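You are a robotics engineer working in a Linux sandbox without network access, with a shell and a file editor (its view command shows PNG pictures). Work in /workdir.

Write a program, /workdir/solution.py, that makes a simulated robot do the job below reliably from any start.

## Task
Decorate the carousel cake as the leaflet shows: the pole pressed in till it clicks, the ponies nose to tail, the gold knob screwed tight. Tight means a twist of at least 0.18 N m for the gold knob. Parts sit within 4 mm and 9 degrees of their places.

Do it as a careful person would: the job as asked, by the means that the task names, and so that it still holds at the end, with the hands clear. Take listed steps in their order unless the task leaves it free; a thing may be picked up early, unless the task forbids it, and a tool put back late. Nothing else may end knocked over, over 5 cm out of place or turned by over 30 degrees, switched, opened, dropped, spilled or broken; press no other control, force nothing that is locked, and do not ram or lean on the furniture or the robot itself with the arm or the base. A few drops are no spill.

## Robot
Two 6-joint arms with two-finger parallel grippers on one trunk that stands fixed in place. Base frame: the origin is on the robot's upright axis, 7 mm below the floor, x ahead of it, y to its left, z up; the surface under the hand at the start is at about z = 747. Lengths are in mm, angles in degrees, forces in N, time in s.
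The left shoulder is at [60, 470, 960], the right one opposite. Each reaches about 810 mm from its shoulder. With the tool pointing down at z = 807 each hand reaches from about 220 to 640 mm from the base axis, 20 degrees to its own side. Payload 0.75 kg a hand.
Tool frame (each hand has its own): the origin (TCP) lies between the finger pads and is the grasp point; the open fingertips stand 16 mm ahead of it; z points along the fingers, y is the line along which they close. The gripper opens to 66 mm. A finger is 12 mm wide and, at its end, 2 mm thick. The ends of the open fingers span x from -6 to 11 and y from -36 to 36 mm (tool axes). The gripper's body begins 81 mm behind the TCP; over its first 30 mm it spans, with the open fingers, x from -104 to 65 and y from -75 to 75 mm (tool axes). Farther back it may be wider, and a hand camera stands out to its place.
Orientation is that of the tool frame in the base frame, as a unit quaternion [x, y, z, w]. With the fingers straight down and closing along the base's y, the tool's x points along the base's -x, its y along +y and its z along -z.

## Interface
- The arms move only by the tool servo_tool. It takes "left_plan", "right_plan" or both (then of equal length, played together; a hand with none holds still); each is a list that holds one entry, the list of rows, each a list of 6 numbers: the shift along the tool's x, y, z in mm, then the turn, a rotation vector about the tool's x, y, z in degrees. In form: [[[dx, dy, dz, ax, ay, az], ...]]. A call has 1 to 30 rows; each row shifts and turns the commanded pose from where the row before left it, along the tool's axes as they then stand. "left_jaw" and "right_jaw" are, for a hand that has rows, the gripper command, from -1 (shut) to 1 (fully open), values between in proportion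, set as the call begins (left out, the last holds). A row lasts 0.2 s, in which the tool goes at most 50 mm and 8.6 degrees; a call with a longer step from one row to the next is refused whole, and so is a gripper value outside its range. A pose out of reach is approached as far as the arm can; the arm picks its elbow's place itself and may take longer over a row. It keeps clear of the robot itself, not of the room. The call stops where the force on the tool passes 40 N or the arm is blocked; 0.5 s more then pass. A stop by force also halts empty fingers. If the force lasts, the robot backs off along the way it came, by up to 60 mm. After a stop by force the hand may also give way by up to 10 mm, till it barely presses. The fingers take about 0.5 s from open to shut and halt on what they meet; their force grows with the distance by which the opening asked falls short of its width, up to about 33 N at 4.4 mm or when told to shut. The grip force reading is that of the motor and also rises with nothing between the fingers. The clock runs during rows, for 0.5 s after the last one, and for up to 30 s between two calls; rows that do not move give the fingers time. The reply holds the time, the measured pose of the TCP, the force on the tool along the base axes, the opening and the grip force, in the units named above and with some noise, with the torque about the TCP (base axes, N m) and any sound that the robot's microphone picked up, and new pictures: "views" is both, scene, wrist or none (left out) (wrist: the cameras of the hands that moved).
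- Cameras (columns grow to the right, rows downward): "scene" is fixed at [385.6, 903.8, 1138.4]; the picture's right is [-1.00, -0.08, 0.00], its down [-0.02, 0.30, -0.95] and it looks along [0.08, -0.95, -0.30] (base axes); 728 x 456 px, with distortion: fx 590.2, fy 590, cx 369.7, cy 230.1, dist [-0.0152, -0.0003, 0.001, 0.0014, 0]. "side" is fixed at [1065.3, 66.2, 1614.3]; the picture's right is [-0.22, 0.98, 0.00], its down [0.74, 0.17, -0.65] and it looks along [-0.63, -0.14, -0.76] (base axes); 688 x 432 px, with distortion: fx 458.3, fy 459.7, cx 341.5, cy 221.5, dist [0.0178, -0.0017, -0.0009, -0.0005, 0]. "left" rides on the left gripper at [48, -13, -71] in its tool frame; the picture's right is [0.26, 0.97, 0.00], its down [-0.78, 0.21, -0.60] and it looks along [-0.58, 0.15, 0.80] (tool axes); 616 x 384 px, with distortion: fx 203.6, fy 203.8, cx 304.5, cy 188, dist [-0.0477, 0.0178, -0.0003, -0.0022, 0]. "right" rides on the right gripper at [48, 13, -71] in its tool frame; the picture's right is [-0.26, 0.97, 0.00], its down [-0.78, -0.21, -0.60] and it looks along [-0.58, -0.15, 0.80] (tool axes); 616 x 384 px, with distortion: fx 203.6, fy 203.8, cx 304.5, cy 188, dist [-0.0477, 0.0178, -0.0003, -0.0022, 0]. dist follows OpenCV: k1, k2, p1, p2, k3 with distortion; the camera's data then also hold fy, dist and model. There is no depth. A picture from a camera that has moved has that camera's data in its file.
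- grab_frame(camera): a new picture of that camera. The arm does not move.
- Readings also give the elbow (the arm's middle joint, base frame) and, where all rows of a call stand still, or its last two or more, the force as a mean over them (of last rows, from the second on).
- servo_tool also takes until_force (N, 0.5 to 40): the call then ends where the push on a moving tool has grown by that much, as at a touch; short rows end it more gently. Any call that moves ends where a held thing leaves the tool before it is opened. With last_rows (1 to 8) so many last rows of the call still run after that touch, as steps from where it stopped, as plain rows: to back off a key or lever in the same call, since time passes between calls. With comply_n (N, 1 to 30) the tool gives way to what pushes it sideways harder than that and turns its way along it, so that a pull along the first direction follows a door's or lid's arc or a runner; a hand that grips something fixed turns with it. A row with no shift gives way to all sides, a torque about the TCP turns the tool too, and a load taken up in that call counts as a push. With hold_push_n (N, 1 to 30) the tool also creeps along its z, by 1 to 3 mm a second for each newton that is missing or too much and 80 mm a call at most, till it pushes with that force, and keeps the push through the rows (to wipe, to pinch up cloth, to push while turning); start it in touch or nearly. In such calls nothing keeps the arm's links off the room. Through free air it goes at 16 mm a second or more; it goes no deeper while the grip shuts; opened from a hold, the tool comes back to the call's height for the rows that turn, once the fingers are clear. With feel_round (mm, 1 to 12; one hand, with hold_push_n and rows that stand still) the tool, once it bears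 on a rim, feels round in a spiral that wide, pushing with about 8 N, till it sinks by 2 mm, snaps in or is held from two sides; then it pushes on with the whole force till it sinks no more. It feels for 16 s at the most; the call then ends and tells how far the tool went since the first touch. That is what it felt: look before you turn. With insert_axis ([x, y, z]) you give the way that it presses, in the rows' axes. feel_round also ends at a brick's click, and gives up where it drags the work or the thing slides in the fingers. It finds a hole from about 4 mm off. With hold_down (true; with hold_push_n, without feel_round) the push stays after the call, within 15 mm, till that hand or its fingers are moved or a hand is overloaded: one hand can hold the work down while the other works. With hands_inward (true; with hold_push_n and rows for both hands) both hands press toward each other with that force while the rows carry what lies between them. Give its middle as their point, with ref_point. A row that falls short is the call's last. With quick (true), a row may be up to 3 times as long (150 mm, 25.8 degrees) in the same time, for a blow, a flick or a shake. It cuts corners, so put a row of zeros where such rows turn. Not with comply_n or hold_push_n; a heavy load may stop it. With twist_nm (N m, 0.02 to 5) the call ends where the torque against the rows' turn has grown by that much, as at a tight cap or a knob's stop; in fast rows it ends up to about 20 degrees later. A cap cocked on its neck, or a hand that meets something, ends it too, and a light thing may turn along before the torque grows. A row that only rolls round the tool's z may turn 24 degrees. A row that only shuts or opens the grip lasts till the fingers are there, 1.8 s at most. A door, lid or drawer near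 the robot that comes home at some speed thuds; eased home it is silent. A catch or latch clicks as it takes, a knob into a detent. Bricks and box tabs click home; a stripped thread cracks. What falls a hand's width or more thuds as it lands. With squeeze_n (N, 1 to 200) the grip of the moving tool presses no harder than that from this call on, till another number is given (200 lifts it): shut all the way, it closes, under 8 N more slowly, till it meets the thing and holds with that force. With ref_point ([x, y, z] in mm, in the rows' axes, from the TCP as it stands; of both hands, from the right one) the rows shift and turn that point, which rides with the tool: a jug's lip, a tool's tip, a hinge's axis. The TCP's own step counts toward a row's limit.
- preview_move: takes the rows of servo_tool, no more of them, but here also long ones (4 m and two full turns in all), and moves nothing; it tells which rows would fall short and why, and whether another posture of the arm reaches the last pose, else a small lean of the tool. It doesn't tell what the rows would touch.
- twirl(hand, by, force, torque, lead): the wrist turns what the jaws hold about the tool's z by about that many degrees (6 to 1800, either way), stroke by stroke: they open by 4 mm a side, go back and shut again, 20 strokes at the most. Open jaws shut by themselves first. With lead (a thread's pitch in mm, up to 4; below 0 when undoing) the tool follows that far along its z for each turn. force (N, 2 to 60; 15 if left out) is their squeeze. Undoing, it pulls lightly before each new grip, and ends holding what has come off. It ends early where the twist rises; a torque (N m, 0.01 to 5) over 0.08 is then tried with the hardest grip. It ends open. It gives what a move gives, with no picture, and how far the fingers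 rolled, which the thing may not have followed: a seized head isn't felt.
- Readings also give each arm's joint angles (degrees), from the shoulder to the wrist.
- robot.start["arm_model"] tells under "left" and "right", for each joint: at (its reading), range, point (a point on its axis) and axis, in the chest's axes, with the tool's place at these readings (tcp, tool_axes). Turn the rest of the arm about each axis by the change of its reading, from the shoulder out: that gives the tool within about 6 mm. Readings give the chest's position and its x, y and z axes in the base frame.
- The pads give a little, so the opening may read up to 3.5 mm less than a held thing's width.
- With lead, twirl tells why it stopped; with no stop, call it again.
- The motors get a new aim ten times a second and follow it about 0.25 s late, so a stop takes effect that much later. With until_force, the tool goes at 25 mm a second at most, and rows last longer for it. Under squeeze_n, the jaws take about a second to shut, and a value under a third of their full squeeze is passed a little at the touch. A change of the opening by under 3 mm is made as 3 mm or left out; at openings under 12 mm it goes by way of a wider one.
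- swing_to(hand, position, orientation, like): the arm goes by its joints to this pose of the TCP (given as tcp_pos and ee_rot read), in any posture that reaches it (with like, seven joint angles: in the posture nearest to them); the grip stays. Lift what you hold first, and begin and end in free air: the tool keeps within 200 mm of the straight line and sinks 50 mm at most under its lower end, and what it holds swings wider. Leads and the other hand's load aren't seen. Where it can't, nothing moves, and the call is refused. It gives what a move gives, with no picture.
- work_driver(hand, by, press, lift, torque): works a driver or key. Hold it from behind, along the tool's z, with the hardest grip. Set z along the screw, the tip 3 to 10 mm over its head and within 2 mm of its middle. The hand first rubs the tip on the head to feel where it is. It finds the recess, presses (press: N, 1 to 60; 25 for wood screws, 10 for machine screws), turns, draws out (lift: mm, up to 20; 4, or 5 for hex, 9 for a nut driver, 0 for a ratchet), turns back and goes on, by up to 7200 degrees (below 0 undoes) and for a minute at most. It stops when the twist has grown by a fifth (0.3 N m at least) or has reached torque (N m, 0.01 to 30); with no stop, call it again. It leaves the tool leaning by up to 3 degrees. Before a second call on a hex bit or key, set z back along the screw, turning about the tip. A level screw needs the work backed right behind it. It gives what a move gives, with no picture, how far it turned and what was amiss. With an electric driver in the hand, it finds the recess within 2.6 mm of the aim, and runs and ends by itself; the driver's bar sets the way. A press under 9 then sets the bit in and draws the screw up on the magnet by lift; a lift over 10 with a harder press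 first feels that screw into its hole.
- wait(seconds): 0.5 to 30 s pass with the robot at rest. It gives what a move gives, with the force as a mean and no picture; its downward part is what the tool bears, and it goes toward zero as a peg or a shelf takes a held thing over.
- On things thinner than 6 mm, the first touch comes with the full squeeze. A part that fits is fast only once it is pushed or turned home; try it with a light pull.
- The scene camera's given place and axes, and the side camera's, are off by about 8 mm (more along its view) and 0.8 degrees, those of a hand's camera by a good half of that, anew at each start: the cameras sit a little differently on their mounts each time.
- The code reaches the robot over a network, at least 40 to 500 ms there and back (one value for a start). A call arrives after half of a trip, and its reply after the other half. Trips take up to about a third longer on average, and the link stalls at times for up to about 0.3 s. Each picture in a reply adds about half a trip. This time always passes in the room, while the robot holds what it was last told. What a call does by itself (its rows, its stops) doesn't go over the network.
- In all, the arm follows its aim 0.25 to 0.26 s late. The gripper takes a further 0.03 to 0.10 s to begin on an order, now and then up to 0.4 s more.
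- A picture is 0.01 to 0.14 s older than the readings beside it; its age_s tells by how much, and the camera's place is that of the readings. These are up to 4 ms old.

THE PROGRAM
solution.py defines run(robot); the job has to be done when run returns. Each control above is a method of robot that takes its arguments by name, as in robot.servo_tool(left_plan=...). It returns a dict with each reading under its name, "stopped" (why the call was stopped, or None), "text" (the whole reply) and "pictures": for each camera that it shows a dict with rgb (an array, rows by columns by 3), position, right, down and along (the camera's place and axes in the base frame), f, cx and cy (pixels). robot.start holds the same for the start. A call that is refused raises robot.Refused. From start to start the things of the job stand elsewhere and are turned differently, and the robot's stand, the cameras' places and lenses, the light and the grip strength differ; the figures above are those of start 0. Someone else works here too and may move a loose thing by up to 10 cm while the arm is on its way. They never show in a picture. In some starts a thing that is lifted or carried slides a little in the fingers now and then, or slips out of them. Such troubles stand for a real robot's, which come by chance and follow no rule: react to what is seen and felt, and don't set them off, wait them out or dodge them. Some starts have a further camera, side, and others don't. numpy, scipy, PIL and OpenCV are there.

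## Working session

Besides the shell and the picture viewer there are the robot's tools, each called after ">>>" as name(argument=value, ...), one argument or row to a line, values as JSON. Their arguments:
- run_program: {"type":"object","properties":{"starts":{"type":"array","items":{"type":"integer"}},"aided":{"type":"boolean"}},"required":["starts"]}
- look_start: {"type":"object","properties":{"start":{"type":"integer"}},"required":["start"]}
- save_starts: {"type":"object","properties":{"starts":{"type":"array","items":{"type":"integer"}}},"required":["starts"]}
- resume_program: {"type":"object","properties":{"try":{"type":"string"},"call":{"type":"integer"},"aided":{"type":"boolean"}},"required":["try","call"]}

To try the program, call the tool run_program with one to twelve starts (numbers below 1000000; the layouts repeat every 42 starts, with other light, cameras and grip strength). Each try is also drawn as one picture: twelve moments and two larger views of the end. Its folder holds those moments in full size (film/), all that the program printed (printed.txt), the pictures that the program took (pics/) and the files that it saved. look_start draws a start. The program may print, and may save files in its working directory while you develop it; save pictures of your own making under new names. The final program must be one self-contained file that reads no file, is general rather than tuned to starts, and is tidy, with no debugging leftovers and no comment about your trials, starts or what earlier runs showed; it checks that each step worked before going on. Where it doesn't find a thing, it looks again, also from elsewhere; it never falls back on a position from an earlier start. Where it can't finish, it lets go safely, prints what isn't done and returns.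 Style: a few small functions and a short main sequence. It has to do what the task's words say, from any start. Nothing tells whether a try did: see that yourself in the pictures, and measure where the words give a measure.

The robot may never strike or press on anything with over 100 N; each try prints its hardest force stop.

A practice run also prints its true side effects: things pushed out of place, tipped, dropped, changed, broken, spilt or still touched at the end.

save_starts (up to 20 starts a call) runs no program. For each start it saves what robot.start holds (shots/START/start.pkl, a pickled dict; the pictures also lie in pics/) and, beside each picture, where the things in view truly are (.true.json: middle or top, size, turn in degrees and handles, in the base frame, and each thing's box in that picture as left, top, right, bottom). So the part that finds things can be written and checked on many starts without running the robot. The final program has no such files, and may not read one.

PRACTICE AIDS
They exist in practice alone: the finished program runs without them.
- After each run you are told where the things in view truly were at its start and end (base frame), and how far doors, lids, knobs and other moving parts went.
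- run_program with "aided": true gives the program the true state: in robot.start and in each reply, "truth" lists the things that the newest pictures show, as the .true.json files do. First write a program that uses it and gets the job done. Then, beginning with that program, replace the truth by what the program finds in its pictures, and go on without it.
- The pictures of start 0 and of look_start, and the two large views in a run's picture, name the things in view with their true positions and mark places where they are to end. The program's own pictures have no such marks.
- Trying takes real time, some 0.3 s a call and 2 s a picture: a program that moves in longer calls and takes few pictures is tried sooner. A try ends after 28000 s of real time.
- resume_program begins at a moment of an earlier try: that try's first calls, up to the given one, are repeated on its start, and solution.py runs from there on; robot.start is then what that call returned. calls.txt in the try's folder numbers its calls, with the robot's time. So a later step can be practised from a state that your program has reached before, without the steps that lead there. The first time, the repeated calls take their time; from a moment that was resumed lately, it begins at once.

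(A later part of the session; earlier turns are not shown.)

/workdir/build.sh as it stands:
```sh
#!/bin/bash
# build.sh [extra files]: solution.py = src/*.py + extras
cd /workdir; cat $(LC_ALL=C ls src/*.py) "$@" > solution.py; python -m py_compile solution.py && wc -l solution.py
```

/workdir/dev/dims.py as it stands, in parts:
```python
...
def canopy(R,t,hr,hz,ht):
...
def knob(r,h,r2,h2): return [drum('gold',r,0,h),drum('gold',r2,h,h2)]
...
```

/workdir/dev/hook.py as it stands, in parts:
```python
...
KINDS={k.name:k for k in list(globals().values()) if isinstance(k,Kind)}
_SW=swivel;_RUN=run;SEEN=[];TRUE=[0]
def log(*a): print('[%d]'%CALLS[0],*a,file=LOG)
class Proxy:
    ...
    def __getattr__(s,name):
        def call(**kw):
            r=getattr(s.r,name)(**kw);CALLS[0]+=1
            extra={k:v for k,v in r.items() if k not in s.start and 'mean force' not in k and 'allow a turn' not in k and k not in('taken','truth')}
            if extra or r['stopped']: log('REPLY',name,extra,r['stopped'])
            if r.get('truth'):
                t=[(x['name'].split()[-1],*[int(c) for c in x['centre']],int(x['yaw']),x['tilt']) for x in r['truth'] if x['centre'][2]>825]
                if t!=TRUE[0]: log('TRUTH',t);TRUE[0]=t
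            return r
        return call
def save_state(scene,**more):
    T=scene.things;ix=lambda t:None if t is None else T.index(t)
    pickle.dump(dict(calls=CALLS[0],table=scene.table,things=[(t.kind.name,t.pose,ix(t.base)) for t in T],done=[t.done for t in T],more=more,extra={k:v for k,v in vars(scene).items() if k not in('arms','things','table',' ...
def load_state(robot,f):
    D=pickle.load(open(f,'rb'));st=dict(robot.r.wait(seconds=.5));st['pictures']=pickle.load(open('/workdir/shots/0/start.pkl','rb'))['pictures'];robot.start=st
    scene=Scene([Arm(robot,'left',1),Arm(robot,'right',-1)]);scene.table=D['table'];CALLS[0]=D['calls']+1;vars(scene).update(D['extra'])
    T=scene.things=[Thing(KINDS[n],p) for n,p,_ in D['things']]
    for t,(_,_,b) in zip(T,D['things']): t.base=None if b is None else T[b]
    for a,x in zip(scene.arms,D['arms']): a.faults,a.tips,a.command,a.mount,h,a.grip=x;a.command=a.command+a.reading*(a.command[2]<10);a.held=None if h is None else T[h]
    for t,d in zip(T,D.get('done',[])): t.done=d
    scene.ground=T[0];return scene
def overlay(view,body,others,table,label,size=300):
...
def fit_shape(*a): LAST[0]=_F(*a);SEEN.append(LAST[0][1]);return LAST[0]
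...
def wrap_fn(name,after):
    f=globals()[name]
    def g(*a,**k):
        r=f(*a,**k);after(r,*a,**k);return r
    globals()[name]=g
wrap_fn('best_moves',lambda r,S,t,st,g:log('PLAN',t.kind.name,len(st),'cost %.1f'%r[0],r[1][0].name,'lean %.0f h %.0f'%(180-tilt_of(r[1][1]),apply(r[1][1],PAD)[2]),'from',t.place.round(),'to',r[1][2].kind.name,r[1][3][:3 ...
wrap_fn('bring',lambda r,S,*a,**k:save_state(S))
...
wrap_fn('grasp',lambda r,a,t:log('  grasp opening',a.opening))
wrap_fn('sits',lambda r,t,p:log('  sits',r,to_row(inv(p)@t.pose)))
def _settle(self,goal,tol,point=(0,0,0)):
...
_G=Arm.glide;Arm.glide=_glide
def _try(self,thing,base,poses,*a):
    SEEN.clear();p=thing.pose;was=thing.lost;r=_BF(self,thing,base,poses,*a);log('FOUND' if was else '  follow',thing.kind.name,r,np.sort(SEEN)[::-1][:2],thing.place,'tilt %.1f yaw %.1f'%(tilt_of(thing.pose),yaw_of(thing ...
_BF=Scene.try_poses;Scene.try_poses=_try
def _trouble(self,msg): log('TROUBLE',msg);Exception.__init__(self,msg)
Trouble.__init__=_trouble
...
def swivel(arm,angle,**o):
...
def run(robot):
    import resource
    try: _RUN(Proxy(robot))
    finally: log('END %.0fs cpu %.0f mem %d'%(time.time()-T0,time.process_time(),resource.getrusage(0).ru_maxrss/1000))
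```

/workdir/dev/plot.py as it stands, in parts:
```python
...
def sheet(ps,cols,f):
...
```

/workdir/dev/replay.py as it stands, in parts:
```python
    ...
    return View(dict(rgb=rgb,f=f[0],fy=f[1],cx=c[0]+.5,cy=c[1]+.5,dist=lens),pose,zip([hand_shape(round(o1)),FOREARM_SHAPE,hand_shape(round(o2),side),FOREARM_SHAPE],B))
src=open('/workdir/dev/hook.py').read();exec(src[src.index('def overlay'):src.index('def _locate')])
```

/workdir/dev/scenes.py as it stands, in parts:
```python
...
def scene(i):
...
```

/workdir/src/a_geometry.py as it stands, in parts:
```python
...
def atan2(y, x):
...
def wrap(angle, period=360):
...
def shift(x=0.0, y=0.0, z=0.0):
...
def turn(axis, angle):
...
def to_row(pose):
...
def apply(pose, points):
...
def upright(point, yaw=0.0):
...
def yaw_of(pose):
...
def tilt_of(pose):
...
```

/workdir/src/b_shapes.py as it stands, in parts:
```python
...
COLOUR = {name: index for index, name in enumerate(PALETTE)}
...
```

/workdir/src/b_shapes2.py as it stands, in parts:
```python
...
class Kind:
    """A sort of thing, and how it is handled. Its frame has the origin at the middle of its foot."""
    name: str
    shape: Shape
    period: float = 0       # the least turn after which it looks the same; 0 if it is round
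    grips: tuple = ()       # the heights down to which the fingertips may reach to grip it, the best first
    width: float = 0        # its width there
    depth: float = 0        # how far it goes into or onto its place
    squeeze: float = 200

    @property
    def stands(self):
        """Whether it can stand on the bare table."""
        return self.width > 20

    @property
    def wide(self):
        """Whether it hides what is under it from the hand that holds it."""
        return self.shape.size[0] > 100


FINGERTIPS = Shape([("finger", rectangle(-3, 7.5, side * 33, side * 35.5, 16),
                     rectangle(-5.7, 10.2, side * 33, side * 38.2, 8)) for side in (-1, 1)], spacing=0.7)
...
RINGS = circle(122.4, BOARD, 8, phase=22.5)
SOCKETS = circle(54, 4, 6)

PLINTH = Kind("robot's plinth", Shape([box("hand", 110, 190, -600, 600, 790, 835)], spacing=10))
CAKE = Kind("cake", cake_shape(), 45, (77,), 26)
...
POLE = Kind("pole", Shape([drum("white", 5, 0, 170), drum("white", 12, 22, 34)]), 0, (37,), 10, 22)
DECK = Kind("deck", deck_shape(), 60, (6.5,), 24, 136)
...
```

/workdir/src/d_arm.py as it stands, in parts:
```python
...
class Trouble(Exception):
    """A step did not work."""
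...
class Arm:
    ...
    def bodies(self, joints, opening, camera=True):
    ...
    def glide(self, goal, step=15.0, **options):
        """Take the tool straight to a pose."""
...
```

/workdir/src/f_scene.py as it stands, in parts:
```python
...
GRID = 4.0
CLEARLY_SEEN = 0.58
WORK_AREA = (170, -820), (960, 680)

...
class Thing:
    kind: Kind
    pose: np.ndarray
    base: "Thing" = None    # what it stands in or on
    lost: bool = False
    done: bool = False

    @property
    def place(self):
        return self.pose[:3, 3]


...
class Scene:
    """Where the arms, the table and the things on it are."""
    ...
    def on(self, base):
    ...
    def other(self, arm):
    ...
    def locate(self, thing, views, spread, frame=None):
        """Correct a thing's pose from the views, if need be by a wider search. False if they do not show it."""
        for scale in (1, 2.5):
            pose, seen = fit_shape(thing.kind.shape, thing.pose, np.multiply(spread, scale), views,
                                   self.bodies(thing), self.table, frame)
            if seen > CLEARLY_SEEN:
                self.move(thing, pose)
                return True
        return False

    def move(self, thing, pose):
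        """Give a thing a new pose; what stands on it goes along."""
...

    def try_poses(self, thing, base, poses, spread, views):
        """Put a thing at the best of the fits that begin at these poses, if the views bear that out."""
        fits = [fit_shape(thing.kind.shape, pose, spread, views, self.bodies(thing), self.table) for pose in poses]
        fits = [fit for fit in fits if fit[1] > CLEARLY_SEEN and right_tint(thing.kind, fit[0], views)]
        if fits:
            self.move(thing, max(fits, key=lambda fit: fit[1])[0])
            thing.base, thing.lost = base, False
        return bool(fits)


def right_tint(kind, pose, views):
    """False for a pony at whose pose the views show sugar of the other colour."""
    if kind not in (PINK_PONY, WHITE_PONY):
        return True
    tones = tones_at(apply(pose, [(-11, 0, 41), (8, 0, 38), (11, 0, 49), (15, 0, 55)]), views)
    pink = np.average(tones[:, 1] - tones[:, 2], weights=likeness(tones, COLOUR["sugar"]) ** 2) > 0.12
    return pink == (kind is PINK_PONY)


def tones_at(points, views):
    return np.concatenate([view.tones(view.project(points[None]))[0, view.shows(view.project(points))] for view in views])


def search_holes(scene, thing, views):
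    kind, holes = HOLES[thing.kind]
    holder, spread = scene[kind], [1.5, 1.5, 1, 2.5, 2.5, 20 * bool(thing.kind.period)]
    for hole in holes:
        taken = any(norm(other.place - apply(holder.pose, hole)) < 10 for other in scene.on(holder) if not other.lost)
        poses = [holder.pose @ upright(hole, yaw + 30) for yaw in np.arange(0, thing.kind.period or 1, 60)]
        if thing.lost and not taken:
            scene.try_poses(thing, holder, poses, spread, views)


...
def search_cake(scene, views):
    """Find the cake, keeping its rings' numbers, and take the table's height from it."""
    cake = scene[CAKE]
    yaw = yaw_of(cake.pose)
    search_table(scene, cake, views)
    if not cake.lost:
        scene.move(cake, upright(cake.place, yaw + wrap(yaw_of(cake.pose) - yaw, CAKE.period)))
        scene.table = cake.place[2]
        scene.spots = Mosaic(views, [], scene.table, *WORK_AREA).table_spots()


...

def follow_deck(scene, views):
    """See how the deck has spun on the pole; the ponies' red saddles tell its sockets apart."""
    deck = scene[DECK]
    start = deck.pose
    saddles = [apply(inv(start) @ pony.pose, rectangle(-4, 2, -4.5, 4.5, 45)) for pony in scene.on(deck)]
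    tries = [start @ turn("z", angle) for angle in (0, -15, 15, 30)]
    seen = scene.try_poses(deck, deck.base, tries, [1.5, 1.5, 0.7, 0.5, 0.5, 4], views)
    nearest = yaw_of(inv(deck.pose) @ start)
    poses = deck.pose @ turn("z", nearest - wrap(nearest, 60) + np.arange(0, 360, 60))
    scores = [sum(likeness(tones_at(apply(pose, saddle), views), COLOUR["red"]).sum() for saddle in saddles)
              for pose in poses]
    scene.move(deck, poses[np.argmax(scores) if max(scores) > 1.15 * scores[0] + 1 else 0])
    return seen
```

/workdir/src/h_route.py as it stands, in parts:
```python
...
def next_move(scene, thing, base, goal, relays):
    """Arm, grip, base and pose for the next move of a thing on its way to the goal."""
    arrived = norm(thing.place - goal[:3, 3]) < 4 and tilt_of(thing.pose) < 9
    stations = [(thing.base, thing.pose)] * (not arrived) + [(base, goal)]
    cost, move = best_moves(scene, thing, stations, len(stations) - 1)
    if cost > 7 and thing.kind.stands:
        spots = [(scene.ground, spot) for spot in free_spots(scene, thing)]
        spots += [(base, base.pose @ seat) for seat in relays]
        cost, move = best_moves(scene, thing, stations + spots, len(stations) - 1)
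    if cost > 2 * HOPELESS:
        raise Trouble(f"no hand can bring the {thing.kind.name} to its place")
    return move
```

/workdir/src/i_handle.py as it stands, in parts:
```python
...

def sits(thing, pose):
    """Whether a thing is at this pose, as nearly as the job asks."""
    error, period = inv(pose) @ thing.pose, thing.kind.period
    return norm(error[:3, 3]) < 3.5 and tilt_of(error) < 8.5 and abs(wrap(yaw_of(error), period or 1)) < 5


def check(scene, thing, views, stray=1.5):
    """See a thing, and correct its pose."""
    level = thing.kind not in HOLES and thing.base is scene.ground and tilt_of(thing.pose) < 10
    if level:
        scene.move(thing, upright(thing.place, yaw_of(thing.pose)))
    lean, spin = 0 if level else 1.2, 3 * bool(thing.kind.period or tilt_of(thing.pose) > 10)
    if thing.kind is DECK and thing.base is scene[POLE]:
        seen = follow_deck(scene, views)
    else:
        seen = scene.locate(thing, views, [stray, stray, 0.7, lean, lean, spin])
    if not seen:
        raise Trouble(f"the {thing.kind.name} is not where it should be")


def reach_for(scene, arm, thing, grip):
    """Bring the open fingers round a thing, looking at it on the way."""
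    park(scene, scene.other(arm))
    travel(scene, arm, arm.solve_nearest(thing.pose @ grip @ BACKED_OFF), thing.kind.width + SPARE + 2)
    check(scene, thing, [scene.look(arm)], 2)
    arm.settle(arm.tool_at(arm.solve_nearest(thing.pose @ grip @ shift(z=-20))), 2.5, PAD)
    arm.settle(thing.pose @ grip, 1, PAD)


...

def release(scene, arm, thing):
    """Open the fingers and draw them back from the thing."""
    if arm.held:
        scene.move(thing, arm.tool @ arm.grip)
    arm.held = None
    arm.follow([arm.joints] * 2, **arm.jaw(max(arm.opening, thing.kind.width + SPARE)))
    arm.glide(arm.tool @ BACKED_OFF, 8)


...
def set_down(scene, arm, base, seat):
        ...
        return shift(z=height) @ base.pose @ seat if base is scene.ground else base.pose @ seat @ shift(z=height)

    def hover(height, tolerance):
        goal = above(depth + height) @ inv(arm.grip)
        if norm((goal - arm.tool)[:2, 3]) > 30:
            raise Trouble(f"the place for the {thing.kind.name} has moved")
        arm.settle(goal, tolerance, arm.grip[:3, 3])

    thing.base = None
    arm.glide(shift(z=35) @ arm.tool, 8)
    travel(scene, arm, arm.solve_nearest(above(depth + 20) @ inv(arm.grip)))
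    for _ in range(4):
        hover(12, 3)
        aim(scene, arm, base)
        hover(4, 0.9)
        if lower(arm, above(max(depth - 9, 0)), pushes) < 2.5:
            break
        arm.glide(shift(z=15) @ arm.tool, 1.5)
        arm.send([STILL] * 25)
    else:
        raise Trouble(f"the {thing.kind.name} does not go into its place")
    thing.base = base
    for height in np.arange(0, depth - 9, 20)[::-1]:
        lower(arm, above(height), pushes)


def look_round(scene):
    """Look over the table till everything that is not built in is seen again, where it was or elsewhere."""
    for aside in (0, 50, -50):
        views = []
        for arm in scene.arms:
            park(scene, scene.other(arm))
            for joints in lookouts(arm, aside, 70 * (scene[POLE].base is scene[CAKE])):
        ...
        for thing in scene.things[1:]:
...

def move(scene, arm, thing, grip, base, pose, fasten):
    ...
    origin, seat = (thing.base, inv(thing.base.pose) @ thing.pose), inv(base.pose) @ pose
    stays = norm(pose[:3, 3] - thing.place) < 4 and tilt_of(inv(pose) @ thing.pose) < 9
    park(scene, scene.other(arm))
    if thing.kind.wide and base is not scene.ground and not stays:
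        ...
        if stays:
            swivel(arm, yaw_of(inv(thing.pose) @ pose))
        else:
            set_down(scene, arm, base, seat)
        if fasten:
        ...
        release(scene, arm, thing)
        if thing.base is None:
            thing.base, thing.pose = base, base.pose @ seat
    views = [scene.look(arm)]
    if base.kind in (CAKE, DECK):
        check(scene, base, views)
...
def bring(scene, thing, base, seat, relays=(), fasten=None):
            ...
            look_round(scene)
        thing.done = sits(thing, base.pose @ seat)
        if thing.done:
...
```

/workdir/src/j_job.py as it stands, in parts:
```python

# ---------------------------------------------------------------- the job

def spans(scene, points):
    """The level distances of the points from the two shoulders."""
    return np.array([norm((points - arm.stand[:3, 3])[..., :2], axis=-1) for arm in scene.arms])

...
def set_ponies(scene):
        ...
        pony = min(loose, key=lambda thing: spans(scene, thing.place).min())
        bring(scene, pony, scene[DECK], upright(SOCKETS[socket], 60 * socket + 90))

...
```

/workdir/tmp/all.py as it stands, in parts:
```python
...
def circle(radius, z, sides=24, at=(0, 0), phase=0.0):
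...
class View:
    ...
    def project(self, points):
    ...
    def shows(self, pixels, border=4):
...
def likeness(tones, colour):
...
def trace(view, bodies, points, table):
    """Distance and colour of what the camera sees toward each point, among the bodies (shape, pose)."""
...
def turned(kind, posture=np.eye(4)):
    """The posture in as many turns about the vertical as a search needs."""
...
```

```bash
cd /workdir && sed -i 's/| grep -Ev "${4:-FOUND}"/| grep -Ev "locate .* 20 seen [0-9.]+  d |STATE|${4:-FOUND}"/' lg && grep -n "PLAN pole" runs/033_start12/log.txt | cut -c1-30; ./lg '033_start12' 215 640 'settle|glide|grasp|FOUND' | cut -c1-170 | head -90
```

```text
243:[334] PLAN pole 2 cost 3.4
[222] locate cake 1 seen 0.8 d [-0.2 -0.0 0.0] dtilt 0.0 at [341.5 20.3 746.0] tilt 0.0 yaw -1.7
[222] locate pink meringue 1 seen 0.8 d [0.3 0.3 -0.0] dtilt 1.0 at [391.6 132.9 758.7] tilt 0.8 yaw 13.4
[222] sits True [-0.1 1.0 0.7 -0.6 0.4 15.1]
[222] PLAN yellow meringue 2 cost 4.2 right lean 21 h 12 from [429. -387. 747.] to cake [385. -94. 758.] turn -32
[225] locate yellow meringue 1 seen 0.8 d [0.4 -0.5 -0.2] dtilt 0.0 at [429.1 -387.0 746.9] tilt 0.0 yaw 0.0
[237] locate yellow meringue 1 seen 0.7 d [0.6 1.2 -0.6] dtilt 2.4 at [386.1 -93.5 771.5] tilt 2.5 yaw -32.0
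[237] locate cake 1 seen 0.8 d [1.0 -0.6 0.8] dtilt 0.0 at [342.6 19.6 746.8] tilt 0.0 yaw -1.8
[247] locate cake 1 seen 0.8 d [-0.1 0.1 0.1] dtilt 0.0 at [342.4 19.8 747.0] tilt 0.0 yaw -1.8
[247] locate yellow meringue 1 seen 0.7 d [-1.1 -0.6 -0.0] dtilt 0.5 at [384.8 -95.2 760.3] tilt 0.8 yaw -32.1
[247] sits True [-0.7 -0.5 1.3 0.6 -0.4 -30.2]
[250] locate cake 1 seen 0.9 d [-0.4 0.1 -1.3] dtilt 0.0 at [341.9 19.9 745.7] tilt 0.0 yaw -1.8
[263] locate cake 1 seen 0.8 d [-1.1 0.6 0.4] dtilt 0.0 at [455.8 20.5 746.1] tilt 0.0 yaw -2.9
[263] CAKE at [455.8 20.5 746.1]
[263] PLAN yellow meringue 2 cost 246.0 right lean 35 h 12 from [491. -468. 747.] to cake [415. 136. 758.] turn 162
[263] PLAN yellow meringue 5 cost 7.4 right lean 7 h 11 from [491. -468. 747.] to robot's plinth [254. -40. 746.] turn -150
[266] locate yellow meringue 1 seen 0.9 d [0.5 0.6 -0.0] dtilt 0.0 at [491.7 -467.5 747.1] tilt 0.0 yaw -0.0
[273] TRUTH [('meringue', 335, -103, 922, -110, 4)]
[274] TRUTH []
[278] locate yellow meringue 1 seen 0.8 d [0.4 1.4 -0.6] dtilt 1.9 at [255.5 -39.3 756.4] tilt 1.9 yaw -149.7
[290] locate yellow meringue 1 seen 0.8 d [-0.0 0.6 0.1] dtilt 0.0 at [253.2 -38.7 746.8] tilt 0.0 yaw -149.7
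[290] sits False [-152.4 -182.5 -11.3 0. -0. -146.8]
[290] PLAN yellow meringue 2 cost 4.3 left lean 21 h 12 from [253. -39. 747.] to cake [415. 136. 758.] turn 49
[293] locate yellow meringue 1 seen 0.9 d [-0.3 0.0 0.0] dtilt 0.0 at [252.9 -38.7 746.8] tilt 0.0 yaw -149.7
[305] locate yellow meringue 1 seen 0.7 d [-0.0 -1.1 -0.7] dtilt 2.0 at [412.3 134.2 771.7] tilt 2.5 yaw -100.5
[305] locate cake 1 seen 0.7 d [-0.5 0.5 -0.1] dtilt 0.0 at [455.3 21.0 746.0] tilt 0.0 yaw -2.5
[313] locate cake 1 seen 0.7 d [-0.1 0.0 -0.5] dtilt 0.0 at [455.1 21.1 745.5] tilt 0.0 yaw -2.4
[313] locate yellow meringue 1 seen 0.8 d [0.1 -0.2 -0.0] dtilt 0.1 at [413.2 135.1 758.2] tilt 0.2 yaw -99.7
[313] sits True [0.1 -1.0 0.6 -0.1 -0.2 -97.2]
[313] PLAN pink meringue 2 cost 6.0 right lean 28 h 12 from [274. -434. 747.] to cake [344. 73. 758.] turn -92
[316] locate pink meringue 1 seen 0.9 d [-0.4 0.1 -0.3] dtilt 0.0 at [273.9 -433.6 746.9] tilt 0.0 yaw -0.0
[324] TRUTH [('meringue', 344, 70, 943, -174, 2)]
[325] TRUTH []
[328] locate pink meringue 1 seen 0.8 d [0.7 -0.9 -0.2] dtilt 2.0 at [345.3 69.6 769.4] tilt 1.9 yaw -92.5
[328] locate cake 1 seen 0.7 d [1.4 -0.5 0.8] dtilt 0.0 at [456.6 20.6 746.3] tilt 0.0 yaw -2.5
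[334] locate cake 1 seen 0.7 d [-0.1 0. -0.0] dtilt 0.0 at [456.4 20.6 746.3] tilt 0.0 yaw -2.6
[334] locate pink meringue 1 seen 0.8 d [-0.6 -0.0 0.0] dtilt 0.8 at [345.4 72.7 758.5] tilt 0.8 yaw -92.5
[334] sits True [-0.1 0.2 0.1 0.7 -0.4 -89.8]
[334] PLAN pole 2 cost 3.4 left lean 49 h 44 from [502. 449. 754.] to cake [456. 21. 814.] turn 155
[338] locate pole 1 seen 0.7 d [-0.0 1.9 0.7] dtilt 0.0 at [501.9 451.0 754.4] tilt 0.2 yaw 37.1
[347] locate pole 1 seen 0.7 d [0.9 1.3 0.4] dtilt 1.2 at [455.9 23.8 843.9] tilt 1.8 yaw -167.5
[347] locate cake 1 seen 0.9 d [-0.3 0.3 0.1] dtilt 0.0 at [456.0 20.9 746.5] tilt 0.0 yaw -2.5
[353] REPLY servo_tool {'heard': 'snap'} None
[357] locate cake 1 seen 0.9 d [-0.4 0.7 -1.6] dtilt 0.0 at [455.6 21.6 744.9] tilt 0.0 yaw -6.5
[357] locate pole 1 seen 0.1 FAILED d [1.9 -1.4 1.4] dtilt 5.5 at [459.5 20.9 813.5] tilt 8.5 yaw -172.6
[357] TROUBLE the pole is not where it should be
[399] sits True [0.0 -0.5 -1.8 -0.2 -0.1 -166.2]
[399] PLAN deck 2 cost 3.9 left lean 28 h 13 from [547. 299. 745.] to pole [456. 21. 849.] turn -92
[404] locate pole 2 seen 0.9 d [0.4 -0.7 -1.3] dtilt 0.2 at [456.0 20.3 813.8] tilt 0.2 yaw -2.3
[406] locate deck 1 seen 0.9 d [-0.2 0.5 0.2] dtilt 0.0 at [546.8 299.6 745.5] tilt 0.0 yaw 29.7
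[413] TRUTH [('deck', 449, 22, 1010, 177, 1)]
[414] TRUTH [('deck', 451, 23, 999, 177, 1)]
[415] TRUTH [('deck', 450, 23, 1003, 178, 0)]
[416] TRUTH [('deck', 451, 22, 1005, 178, 0)]
[417] locate deck 1 seen 0.8 d [-0.8 -1.4 0.2] dtilt 0.1 at [453.5 20.2 994.4] tilt 0.5 yaw -62.5
[418] TRUTH [('deck', 453, 21, 997, 178, 0)]
[419] TRUTH [('deck', 454, 21, 998, 178, 0)]
[420] TRUTH [('deck', 453, 21, 986, 178, 0)]
[421] TRUTH [('deck', 453, 22, 983, 178, 0)]
[422] TRUTH [('deck', 454, 22, 978, 178, 0)]
[423] TRUTH [('deck', 454, 21, 961, 178, 1)]
[424] TRUTH [('deck', 454, 22, 957, 178, 0)]
[425] TRUTH [('deck', 454, 22, 940, 178, 0)]
[426] TRUTH [('deck', 454, 22, 937, 178, 0)]
[427] TRUTH [('deck', 454, 21, 921, 178, 1)]
[428] TRUTH [('deck', 454, 21, 920, 178, 0)]
[429] TRUTH [('deck', 454, 22, 917, 178, 0)]
[430] TRUTH [('deck', 454, 21, 901, 178, 1)]
[431] TRUTH [('deck', 454, 22, 898, 178, 0)]
[432] TRUTH [('deck', 455, 21, 880, 178, 0)]
[434] TRUTH [('deck', 454, 22, 878, 178, 0)]
[435] TRUTH [('deck', 455, 21, 861, 178, 0)]
[436] TRUTH [('deck', 454, 21, 858, 177, 0)]
[439] follow deck True [0.9 0.4] [456.2 20.3 847.7] tilt 0.2 yaw -62.9
[439] deck yaw -62.9
[439] sits True [0.3 -0.1 -0.0 0.0 0.3 -60.6]
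[439] PLAN barrel 2 cost 2.8 right lean 35 h 57 from [378. -286. 746.] to pole [456. 20. 864.] turn 140
[442] locate barrel 1 seen 0.7 d [0.3 -0.1 -1.8] dtilt 0.0 at [378.0 -285.7 744.1] tilt 0.0 yaw -0.0
[449] TRUTH [('deck', 454, 21, 858, 177, 0), ('barrel', 447, 4, 1079, -162, 4)]
[450] TRUTH [('deck', 454, 21, 858, 177, 0), ('barrel', 451, 22, 1038, -156, 2)]
[451] locate barrel 1 seen 0.8 d [0.3 0.1 0.5] dtilt 1.1 at [454.2 20.4 999.0] tilt 1.0 yaw 140.2
[451] locate pole 1 seen 0.8 d [-0.1 0.0 0.] dtilt 0.1 at [455.8 20.4 813.8] tilt 0.1 yaw -2.3
[452] TRUTH [('deck', 454, 21, 858, 177, 0), ('barrel', 452, 23, 1023, -156, 1)]
[453] TRUTH [('deck', 454, 21, 858, 177, 0), ('barrel', 452, 20, 1023, -156, 2)]
[454] TRUTH [('deck', 454, 21, 858, 177, 0), ('barrel', 452, 21, 1024, -156, 2)]
[455] TRUTH [('deck', 454, 21, 858, 177, 0), ('barrel', 454, 22, 1026, -156, 1)]
[456] TRUTH [('deck', 454, 21, 858, 177, 0), ('barrel', 453, 22, 1026, -156, 1)]
[457] TRUTH [('deck', 454, 21, 858, 177, 0), ('barrel', 454, 22, 1015, -156, 1)]
[458] TRUTH [('deck', 454, 21, 858, 177, 0), ('barrel', 454, 22, 1006, -156, 1)]
[459] TRUTH [('deck', 454, 21, 858, 177, 0), ('barrel', 454, 22, 1005, -156, 1)]
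[460] TRUTH [('deck', 454, 21, 858, 177, 0), ('barrel', 454, 21, 1004, -156, 1)]
```

```bash
cd /workdir && ./lg '033_start12' 470 640 'grasp|FOUND|TRUTH' | cut -c1-140 | head -70; grep TRUTH runs/033_start12/log.txt | awk -F'[][]' '$2>=500 && $2<=640' | grep -o "^\[[0-9]*\]\|('deck'[^)]*)" | paste - - | awk '{if($6!=p)printf "%s %s ",$1,$6;p=$6}'
```

```text
[470] glide {'push': 1.5} err [0.9 0.4 4.0] F [3.4, 4.5, 3.5] open 27.4
[471] glide {'push': 2.5} err [0.1 -0.2 1.2] F [-1.0, -1.9, 0.1] open 27.4
[472] glide {'push': 0.5} err [1.1 0.8 5.6] F [-0.4, 1.0, 4.7] open 27.2
[473] glide {'push': 1.5} err [1.1 0.8 3.4] F [2.3, 1.2, 4.3] open 27.2
[474] glide {'push': 2.5} err [0.1 -0.2 1.5] F [3.0, 3.4, 4.3] open 27.2
[476] glide {} err [1.8 2. 5.8] F [8.7, 11.9, 0.1] open 40.3
[477] locate barrel 1 seen 0.9 d [-0.6 -0.3 0.3] dtilt 1.9 at [455.3 19.9 865.6] tilt 1.7 yaw 140.5
[477] sits True [-0.4 -0.5 1.8 -0.8 -2.2 142.7]
[477] PLAN white pony 2 cost 2.7 right lean 21 h 70 from [499. -324. 751.] to deck [481. -28. 852.] turn 119
[479] locate white pony 1 seen 0.9 d [0.6 -0.1 0.2] dtilt 0.8 at [499.9 -323.7 751.5] tilt 2.6 yaw -91.1
[481] settle 2.5 calls 2 err [-0.2 1.5 -1.3]
[486] settle 1 calls 5 err [0.8 0.4 -0.2]
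[488] glide {} err [0.2 -1.1 -2.3] F [-0.2, -1.0, -5.5] open 3.6
[489] settle 3 calls 0 err [0.9 -0.3 4.1]
[490] locate white pony 1 seen 0.8 d [-1.1 0.6 0.1] dtilt 1.2 at [480.5 -27.1 880.7] tilt 1.7 yaw 26.8
[490] follow deck True [0.9 0.5] [456.3 20.7 847.9] tilt 0.3 yaw -63.0
[490] deck yaw -63.0
[497] settle 0.9 calls 7 err [-0.2 0.1 2.0]
[498] glide {'push': 0.5} err [0.1 0.8 -0.9] F [6.3, 7.0, 3.0] open 3.6
[499] glide {'push': 0.5} err [0.4 0.9 -3.3] F [7.4, 10.1, 4.6] open 3.6
[501] glide {} err [0.9 -0.1 -1.1] F [7.4, 8.9, -0.8] open 14.6
[502] follow deck True [0.9 0.9] [456. 21.3 848.0] tilt 0.4 yaw -62.3
[502] deck yaw -62.3
[502] locate white pony 1 seen 0.8 d [2.0 -0.0 1.5] dtilt 5.4 at [483.6 -25.6 850.0] tilt 5.5 yaw 27.7
[502] sits True [2.5 -0.4 -1.8 4.2 2.9 -0.1]
[502] PLAN pink pony 2 cost 3.9 right lean 35 h 71 from [501. -246. 751.] to deck [510. 19. 852.] turn 179
[504] locate pink pony 1 seen 0.9 d [1.0 -0.8 -0.4] dtilt 0.7 at [502.3 -246.5 750.7] tilt 3.0 yaw -90.9
[505] settle 2.5 calls 1 err [0.3 1.1 -0.8]
[506] settle 1 calls 1 err [0.1 -0.4 -0.0]
[508] glide {} err [-1.2 -1.3 -1.2] F [-2.2, 0.2, -6.3] open 3.6
[511] settle 3 calls 1 err [-0. -1.7 -3.5]
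[512] locate pink pony 1 seen 0.8 d [0.2 -0.9 0.4] dtilt 0.9 at [510.1 17.0 874.1] tilt 0.9 yaw 86.5
[512] follow deck True [0.9 0.9] [456.1 21.4 848.2] tilt 0.4 yaw -62.3
[512] deck yaw -2.3
[512] TROUBLE the place for the pink pony has moved
[513] glide {} err [-0.8 -0.1 -1.7] F [-15.8, -16.1, -5.8] open 3.6
[516] settle 3 calls 1 err [-0.1 1.8 1.4]
[517] locate pink pony 1 seen 0.9 d [0.0 -0.6 0.0] dtilt 0.7 at [501.3 -245.9 777.4] tilt 2.8 yaw -91.5
[517] locate rack 1 seen 0.9 d [-0.1 0.0 -0.3] dtilt 0.0 at [529.9 -246.4 745.8] tilt 0.0 yaw -1.6
[520] settle 0.9 calls 3 err [0.0 0.0 0.0]
[521] glide {'push': 0.5} err [0.2 -0.8 0.1] F [-5.8, -4.4, 1.9] open 3.6
[522] glide {'push': 0.5} err [-0.6 -1.3 0.4] F [-12.8, -8.8, 1.6] open 3.6
[524] glide {} err [-0.7 -0.6 -1.3] F [-17.7, -13.6, 0.2] open 14.6
[566] follow deck True [0.9 0.9] [455.6 21.4 848.1] tilt 0.0 yaw -2.2
[566] deck yaw -62.2
[566] sits False [-266.2 -0.5 -100.1 5.5 1.9 -179.7]
[566] PLAN pink pony 2 cost 3.8 right lean 35 h 71 from [499. -247. 751.] to deck [509. 19. 851.] turn 180
[568] locate pink pony 1 seen 0.9 d [1.0 -0.6 -0.4] dtilt 0.9 at [500.4 -247.2 750.8] tilt 3.3 yaw -91.3
[573] settle 2.5 calls 5 err [1.0 0.1 0.9]
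[577] settle 1 calls 4 err [-0.0 0.7 0.3]
[579] glide {} err [0.0 -0.3 -2.3] F [-1.2, -0.6, -6.0] open 3.6
[582] settle 3 calls 1 err [1.7 -2.2 0.2]
[583] locate pink pony 1 seen 0.8 d [0.0 -0.6 0.3] dtilt 0.5 at [510.9 16.5 876.5] tilt 0.9 yaw 87.4
[583] follow deck True [0.9 0.9] [456.1 21.2 847.8] tilt 0.3 yaw -62.2
[583] deck yaw -2.2
[583] TROUBLE the place for the pink pony has moved
[584] glide {} err [-0.8 -1.5 -1.8] F [-14.4, -12.9, -4.9] open 3.6
[587] settle 3 calls 1 err [0.1 2. 0.5]
[588] locate pink pony 1 seen 0.9 d [-0.0 -0.3 -0.0] dtilt 0.5 at [499.6 -246.2 775.9] tilt 3.9 yaw -91.9
[588] locate rack 1 seen 0.9 d [-0.1 0.4 -0.3] dtilt 0.0 at [529.0 -247.0 745.6] tilt 0.0 yaw -1.4
[593] settle 0.9 calls 5 err [0.0 -0.0 -0.1]
[594] glide {'push': 0.5} err [0.8 -0.5 9.8] F [3.7, 3.1, 12.8] open 3.6
[595] glide {'push': 1.5} err [-0.9 -0.2 -1.5] F [-7.1, -4.1, 2.1] open 3.6
[596] glide {'push': 0.5} err [0.0 0.0 1.0] F [-1.0, -0.4, 3.3] open 3.6
[597] glide {'push': 1.5} err [-0.2 -0.0 0.2] F [-4.5, -4.3, 2.9] open 3.6
[599] glide {} err [0.9 -1.9 -2.3] F [-16.9, -11.8, -0.3] open 14.6
[500] 178, 
```

```bash
cd /workdir && python - <<'E'
import sys,glob,cv2
from dev.plot import sheet
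F=[]
for r,ns in (('033_start13',(65,120,190,535,696,700)),('033_start12',(357,))):
    for n in ns: F+=sorted(glob.glob(f'runs/{r}/fit/{n:04d}*.jpg'))
print(len(F));sheet([cv2.imread(f) for f in F][:18],6,'tmp/a.png')
E
```

```text
14
```

View /workdir/tmp/a.png

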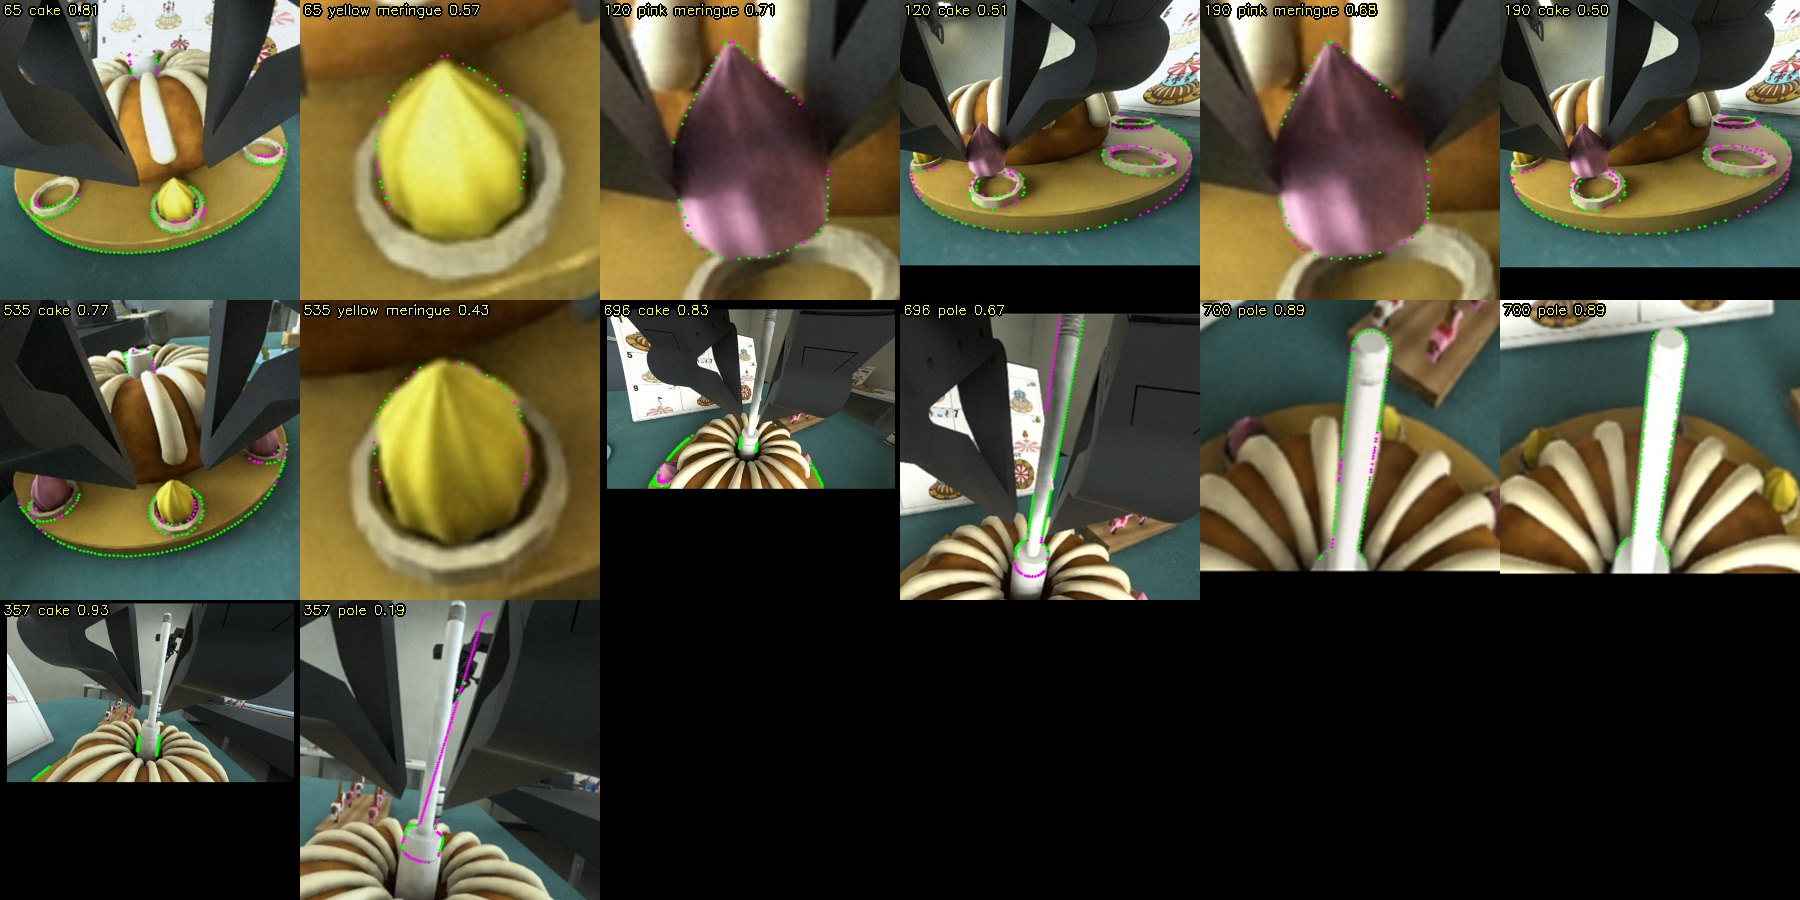

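```bash
cd /workdir && python - <<'E'
from dev.ed import sub
F='src/f_*'
sub(F,"CLEARLY_SEEN = 0.58\n","CLEARLY_SEEN, FAINTLY_SEEN = 0.58, 0.36\n")
sub(F,"""    lost: bool = False
""","""    height: float = 0.0     # at which its foot rests there
    lost: bool = False
""")
sub(F,'''    @property
    def place(self):
        return self.pose[:3, 3]
''','''    @property
    def place(self):
        return self.pose[:3, 3]

    def is_at(self, pose):
        """Whether it stands there, however it is turned. A thing that goes in deep is centred by its place."""
        error = inv(pose) @ self.pose
        return norm(error[:3, 3]) < (7 if self.kind.depth > 5 else 3.5) and tilt_of(error) < 9

    def sits(self, pose):
        return self.is_at(pose) and abs(wrap(yaw_of(inv(pose) @ self.pose), self.kind.period or 1)) < 5
''')
sub(F,'''        for scale in (1, 2.5):
            pose, seen = fit_shape(thing.kind.shape, thing.pose, np.multiply(spread, scale), views,
                                   self.bodies(thing), self.table, frame)
            if seen > CLEARLY_SEEN:
                self.move(thing, pose)
                return True
        return False
''','''        start, others, needed = thing.pose, self.bodies(thing), FAINTLY_SEEN
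        for scale in (1, 2.5):
            pose, seen = fit_shape(thing.kind.shape, start, np.multiply(spread, scale), views, others, self.table, frame)
            if seen > needed:
                self.move(thing, pose)
                needed = seen + 0.1
            if seen > CLEARLY_SEEN:
                break
        return needed > FAINTLY_SEEN
''')
sub(F,'''    def try_poses(self, thing, base, poses, spread, views):
        """Put a thing at the best of the fits that begin at these poses, if the views bear that out."""
        fits = [fit_shape(thing.kind.shape, pose, spread, views, self.bodies(thing), self.table) for pose in poses]
        fits = [fit for fit in fits if fit[1] > CLEARLY_SEEN and right_tint(thing.kind, fit[0], views)]
        if fits:
            self.move(thing, max(fits, key=lambda fit: fit[1])[0])
            thing.base, thing.lost = base, False
        return bool(fits)
''','''    def put(self, thing, base, seat):
        """Note that a thing is at this pose in the frame of its base."""
        self.move(thing, base.pose @ seat)
        thing.base, thing.height, thing.lost = base, base.height + seat[2, 3], False

    def vacant(self, thing, pose):
        middle = apply(pose, thing.kind.shape.middle)
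        return all(norm(apply(other, shape.middle) - middle) > 12 for shape, other in self.bodies(thing))

    def best_fit(self, thing, poses, spread, views):
        """The best of the fits that begin at these poses; None unless the views bear it out."""
        fits = [fit_shape(thing.kind.shape, pose, spread, views, self.bodies(thing), self.table)
                for pose in poses if self.vacant(thing, pose)]
        fits = [(pose, seen) for pose, seen in fits
                if seen > CLEARLY_SEEN and self.vacant(thing, pose) and right_tint(thing.kind, pose, views)]
        return max(fits, key=lambda fit: fit[1])[0] if fits else None

    def try_poses(self, thing, base, poses, spread, views):
        pose = self.best_fit(thing, poses, spread, views) if thing.lost else None
        if pose is not None:
            self.put(thing, base, inv(base.pose) @ pose)
''')
sub(F,'''    tones = tones_at(apply(pose, [(-11, 0, 41), (8, 0, 38), (11, 0, 49), (15, 0, 55)]), views)
''','''    points = apply(pose, [[(-11, 0, 41), (8, 0, 38), (11, 0, 49), (15, 0, 55)]])
    tones = np.concatenate([view.tones(view.project(points))[view.shows(view.project(points))] for view in views])
''')
sub(F,'''def tones_at(points, views):
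    return np.concatenate([view.tones(view.project(points[None]))[0, view.shows(view.project(points))] for view in views])


''','')
sub(F,'''        taken = any(norm(other.place - apply(holder.pose, hole)) < 10 for other in scene.on(holder) if not other.lost)
        poses = [holder.pose @ upright(hole, yaw + 30) for yaw in np.arange(0, thing.kind.period or 1, 60)]
        if thing.lost and not taken:
            scene.try_poses(thing, holder, poses, spread, views)
''','''        poses = [holder.pose @ upright(hole, yaw + 30) for yaw in np.arange(0, thing.kind.period or 1, 60)]
        scene.try_poses(thing, holder, poses, spread, views)
''')
s=open(__import__('glob').glob('src/f_*')[0]).read();old=s[s.index('def follow_deck'):]
sub(F,old,'''def saddle_misfit(scene, pose, views):
    """With the deck at this pose, how badly the red of the ponies' saddles agrees with the views."""
    scene.move(scene[DECK], pose)
    saddle, misfit = np.mgrid[-5:4:4, -4:5:4, 43:44].reshape(3, -1).T, 0
    points = np.concatenate([apply(pose @ seat, saddle) for seat in PONY_SEATS])
    for view in views:
        pixels, red = view.project(points[None]), trace(view, scene.bodies(), points, scene.table)[1] == COLOUR["red"]
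        misfit += abs(likeness(view.tones(pixels), COLOUR["red"]) ** 2 - red)[view.shows(pixels)].sum()
    return misfit


def follow_deck(scene, views):
    """See how the deck has spun on the pole; the ponies on it tell its sockets apart."""
    start = scene[DECK].pose
    pose = scene.best_fit(scene[DECK], start @ turn("z", [0, -15, 15, 30]), [1.5, 1.5, 0.7, 0.5, 0.5, 4], views)
    if pose is not None:
        back = yaw_of(inv(pose) @ start)
        poses = pose @ turn("z", back - wrap(back, 60) + np.arange(0, 360, 60))
        scene.move(scene[DECK], min(poses, key=lambda pose: saddle_misfit(scene, pose, views)
                                    + np.sqrt(abs(yaw_of(inv(start) @ pose)) / 2)))
    return pose is not None
''')
sub('src/b_shapes2*',"SOCKETS = circle(54, 4, 6)\n","SOCKETS = circle(54, 4, 6)\nPONY_SEATS = [upright(socket, 60 * number + 90) for number, socket in enumerate(SOCKETS)]\n")
sub('src/h_*',"    arrived = norm(thing.place - goal[:3, 3]) < 4 and tilt_of(thing.pose) < 9\n    stations = [(thing.base, thing.pose)] * (not arrived) + [(base, goal)]","    stations = [(thing.base, thing.pose)] * (not thing.is_at(goal)) + [(base, goal)]")
I='src/i_*'
s=open(__import__('glob').glob(I)[0]).read();old=s[s.index('def sits'):s.index('def reach_for')]
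sub(I,old,'''def check(scene, thing, views, stray=1.5):
    """See a thing, and correct its pose."""
    lies = tilt_of(thing.pose) > 20
    level = thing.base is scene.ground and not lies
    scene.move(thing, shift(z=thing.height - thing.place[2]) @ thing.pose)
    if level:
        scene.move(thing, upright(thing.place, yaw_of(thing.pose)))
    lean, spin = 1.2 * (not level), atan2(2 * stray, max(thing.kind.shape.size[:2])) * bool(thing.kind.period or lies)
    if thing.kind is DECK and thing.base is scene[POLE]:
        seen = follow_deck(scene, views)
    else:
        seen = scene.locate(thing, views, [stray, stray, 0.7, lean, lean, spin])
    if not seen:
        raise Trouble(f"the {thing.kind.name} is not where it should be")


''')
sub(I,'''def release(scene, arm, thing):
    """Open the fingers and draw them back from the thing."""
    if arm.held:
        scene.move(thing, arm.tool @ arm.grip)
''','''def release(arm, thing):
    """Open the fingers and draw them back from the thing."""
''')
sub(I,'''    thing.base = None
    arm.glide(shift(z=35) @ arm.tool, 8)
''','''    lift, thing.base = 35 + thing.kind.depth * (thing.base is scene[POLE]), None
    arm.glide(shift(z=lift) @ arm.tool, 8)
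''')
sub(I,'''    thing.base = base
    for height''','''    scene.put(thing, base, seat)
    for height''')
sub(I,"    stays = norm(pose[:3, 3] - thing.place) < 4 and tilt_of(inv(pose) @ thing.pose) < 9\n","    stays = thing.is_at(pose)\n")
sub(I,'''            swivel(arm, yaw_of(inv(thing.pose) @ pose))
''','''            swivel(arm, yaw_of(inv(thing.pose) @ pose))
            scene.put(thing, base, seat)
''')
sub(I,'''        release(scene, arm, thing)
        if thing.base is None:
            thing.base, thing.pose = base, base.pose @ seat
''','''        if thing.base is None:
            scene.put(thing, *origin)
        release(arm, thing)
''')
sub(I,"thing.done = sits(thing, base.pose @ seat)","thing.done = thing.sits(base.pose @ seat)")
J='src/j_*'
sub(J,'''    cake = scene[CAKE]
    ways = np''','''    look_round(scene)
    cake = scene[CAKE]
    ways = np''')
sub(J,"upright(SOCKETS[socket], 60 * socket + 90)","PONY_SEATS[socket]")
sub(J,'''    finally:
        release(scene, arm, knob)
''','''        knob.height = max(knob.height - PITCH * angle / 360, canopy.height + 35.5)
    finally:
        release(arm, knob)
''')
sub(J,"# ---------------------------------------------------------------- the job\n","# ---------------------------------------------------------------- the job\n\nPITCH = 1.5\n\n")
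H='dev/hook.py'
s=open(H).read();old=s[s.index("            if r.get('truth'):"):s.index("            return r\n        return call")]
sub(H,old,'''            if r.get('truth'):
                TRUE[0]=r['truth'];y=[int(x['yaw']) for x in r['truth'] if 'deck' in x['name'] and 830<x['centre'][2]<872]
                if y and abs(wrap(y[0]-DY[0]))>2: log('DECK truly',y[0]);DY[0]=y[0]
''')
sub(H,"TRUE=[0]","TRUE=[[]];DY=[0]\ndef truth(p,d):\n    for x in TRUE[0]:\n        if norm(np.array(x['centre'])[:2]-p[:2])<d: log('    TRUTH',x['name'],np.array(x['centre']),x['yaw'],x['tilt'])")
sub(H,"wrap_fn('sits',lambda r,t,p:log('  sits',r,to_row(inv(p)@t.pose)))","def _sits(t,p):\n    r=_SI(t,p);log('  sits',t.kind.name,r,to_row(inv(p)@t.pose));return r\n_SI=Thing.sits;Thing.sits=_sits")
s=open(H).read();old=s[s.index("def _try("):s.index("def _trouble")]
sub(H,old,'''def _try(self,thing,*a):
    SEEN.clear();r=_BF(self,thing,*a)
    if SEEN: log('FOUND' if thing.lost else '  follow',thing.kind.name,np.sort(SEEN)[::-1][:2],*(('none',) if r is None else (r[:3,3],'tilt %.1f yaw %.1f'%(tilt_of(r),yaw_of(r)))))
    return r
_BF=Scene.best_fit;Scene.best_fit=_try
''')
sub(H,"    globals()[name]=g\n","    g.__name__=name;globals()[name]=g\n")
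sub(H,"done=[t.done for t in T]","done=[t.done for t in T],height=[t.height for t in T]")
sub(H,"    scene.ground=T[0]","    for t,d in zip(T,D.get('height',[t.place[2] for t in T])): t.height=d\n    scene.ground=T[0]")
sub(H,"    finally: log('END","    finally: pickle.dump(TRUE[0],open('truth_end.pkl','wb'));log('END")
E
./build.sh dev/hook.py; ls runs/033_start12 | grep -v state_ | head -20; du -sh runs/033_start12; ls runs/033_start12/pics | tail -4; cat dev/scenes.py
```

```text
1585 solution.py
calls.txt
film
film.png
fit
log.txt
pics
printed.txt
solution.py
view
185M	runs/033_start12
985_right.json
985_right.png
991_right.json
991_right.png
import sys,os;sys.path.insert(0,'.')
from dev.lib import *
import dev.lib as L
from lay import things as truth
KINDS={k.name:k for k in vars(L).values() if isinstance(k,Kind)}
class R: pass
r=R();r.start=pickle.load(open('/workdir/shots/0/start.pkl','rb'));ARMS=[Arm(r,'left',1),Arm(r,'right',-1)]
def scene(i):
    S=Scene(ARMS)
    if os.path.exists(f'data/scene_{i}.pkl'): S.things+=[Thing(KINDS[n],p) for n,p in pickle.load(open(f'data/scene_{i}.pkl','rb'))]
    else:
        for t in truth(i):
            k=[k for n,k in KINDS.items() if n in t['name'].replace(' sugar','')][0];S.things.append(Thing(k,upright([*t['centre'][:2],t['foot_top_z'][0]],t['yaw'])@shift(-12*(k is FLAG))))
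        S.things.append(Thing(LEAFLET,upright(S[CAKE].place+[215,0,0])))
        if any(t.kind is FLAG for t in S.things):
            S.things+=[Thing(BLOCK,upright(S[FLAG].place+[-28,0,-4])),Thing(POLE,upright(S[FLAG].place+[-56,0,5]))]
    S.table=S[CAKE].place[2];S[CAKE].pose=upright(S[CAKE].place,wrap(yaw_of(S[CAKE].pose),45));return S
```

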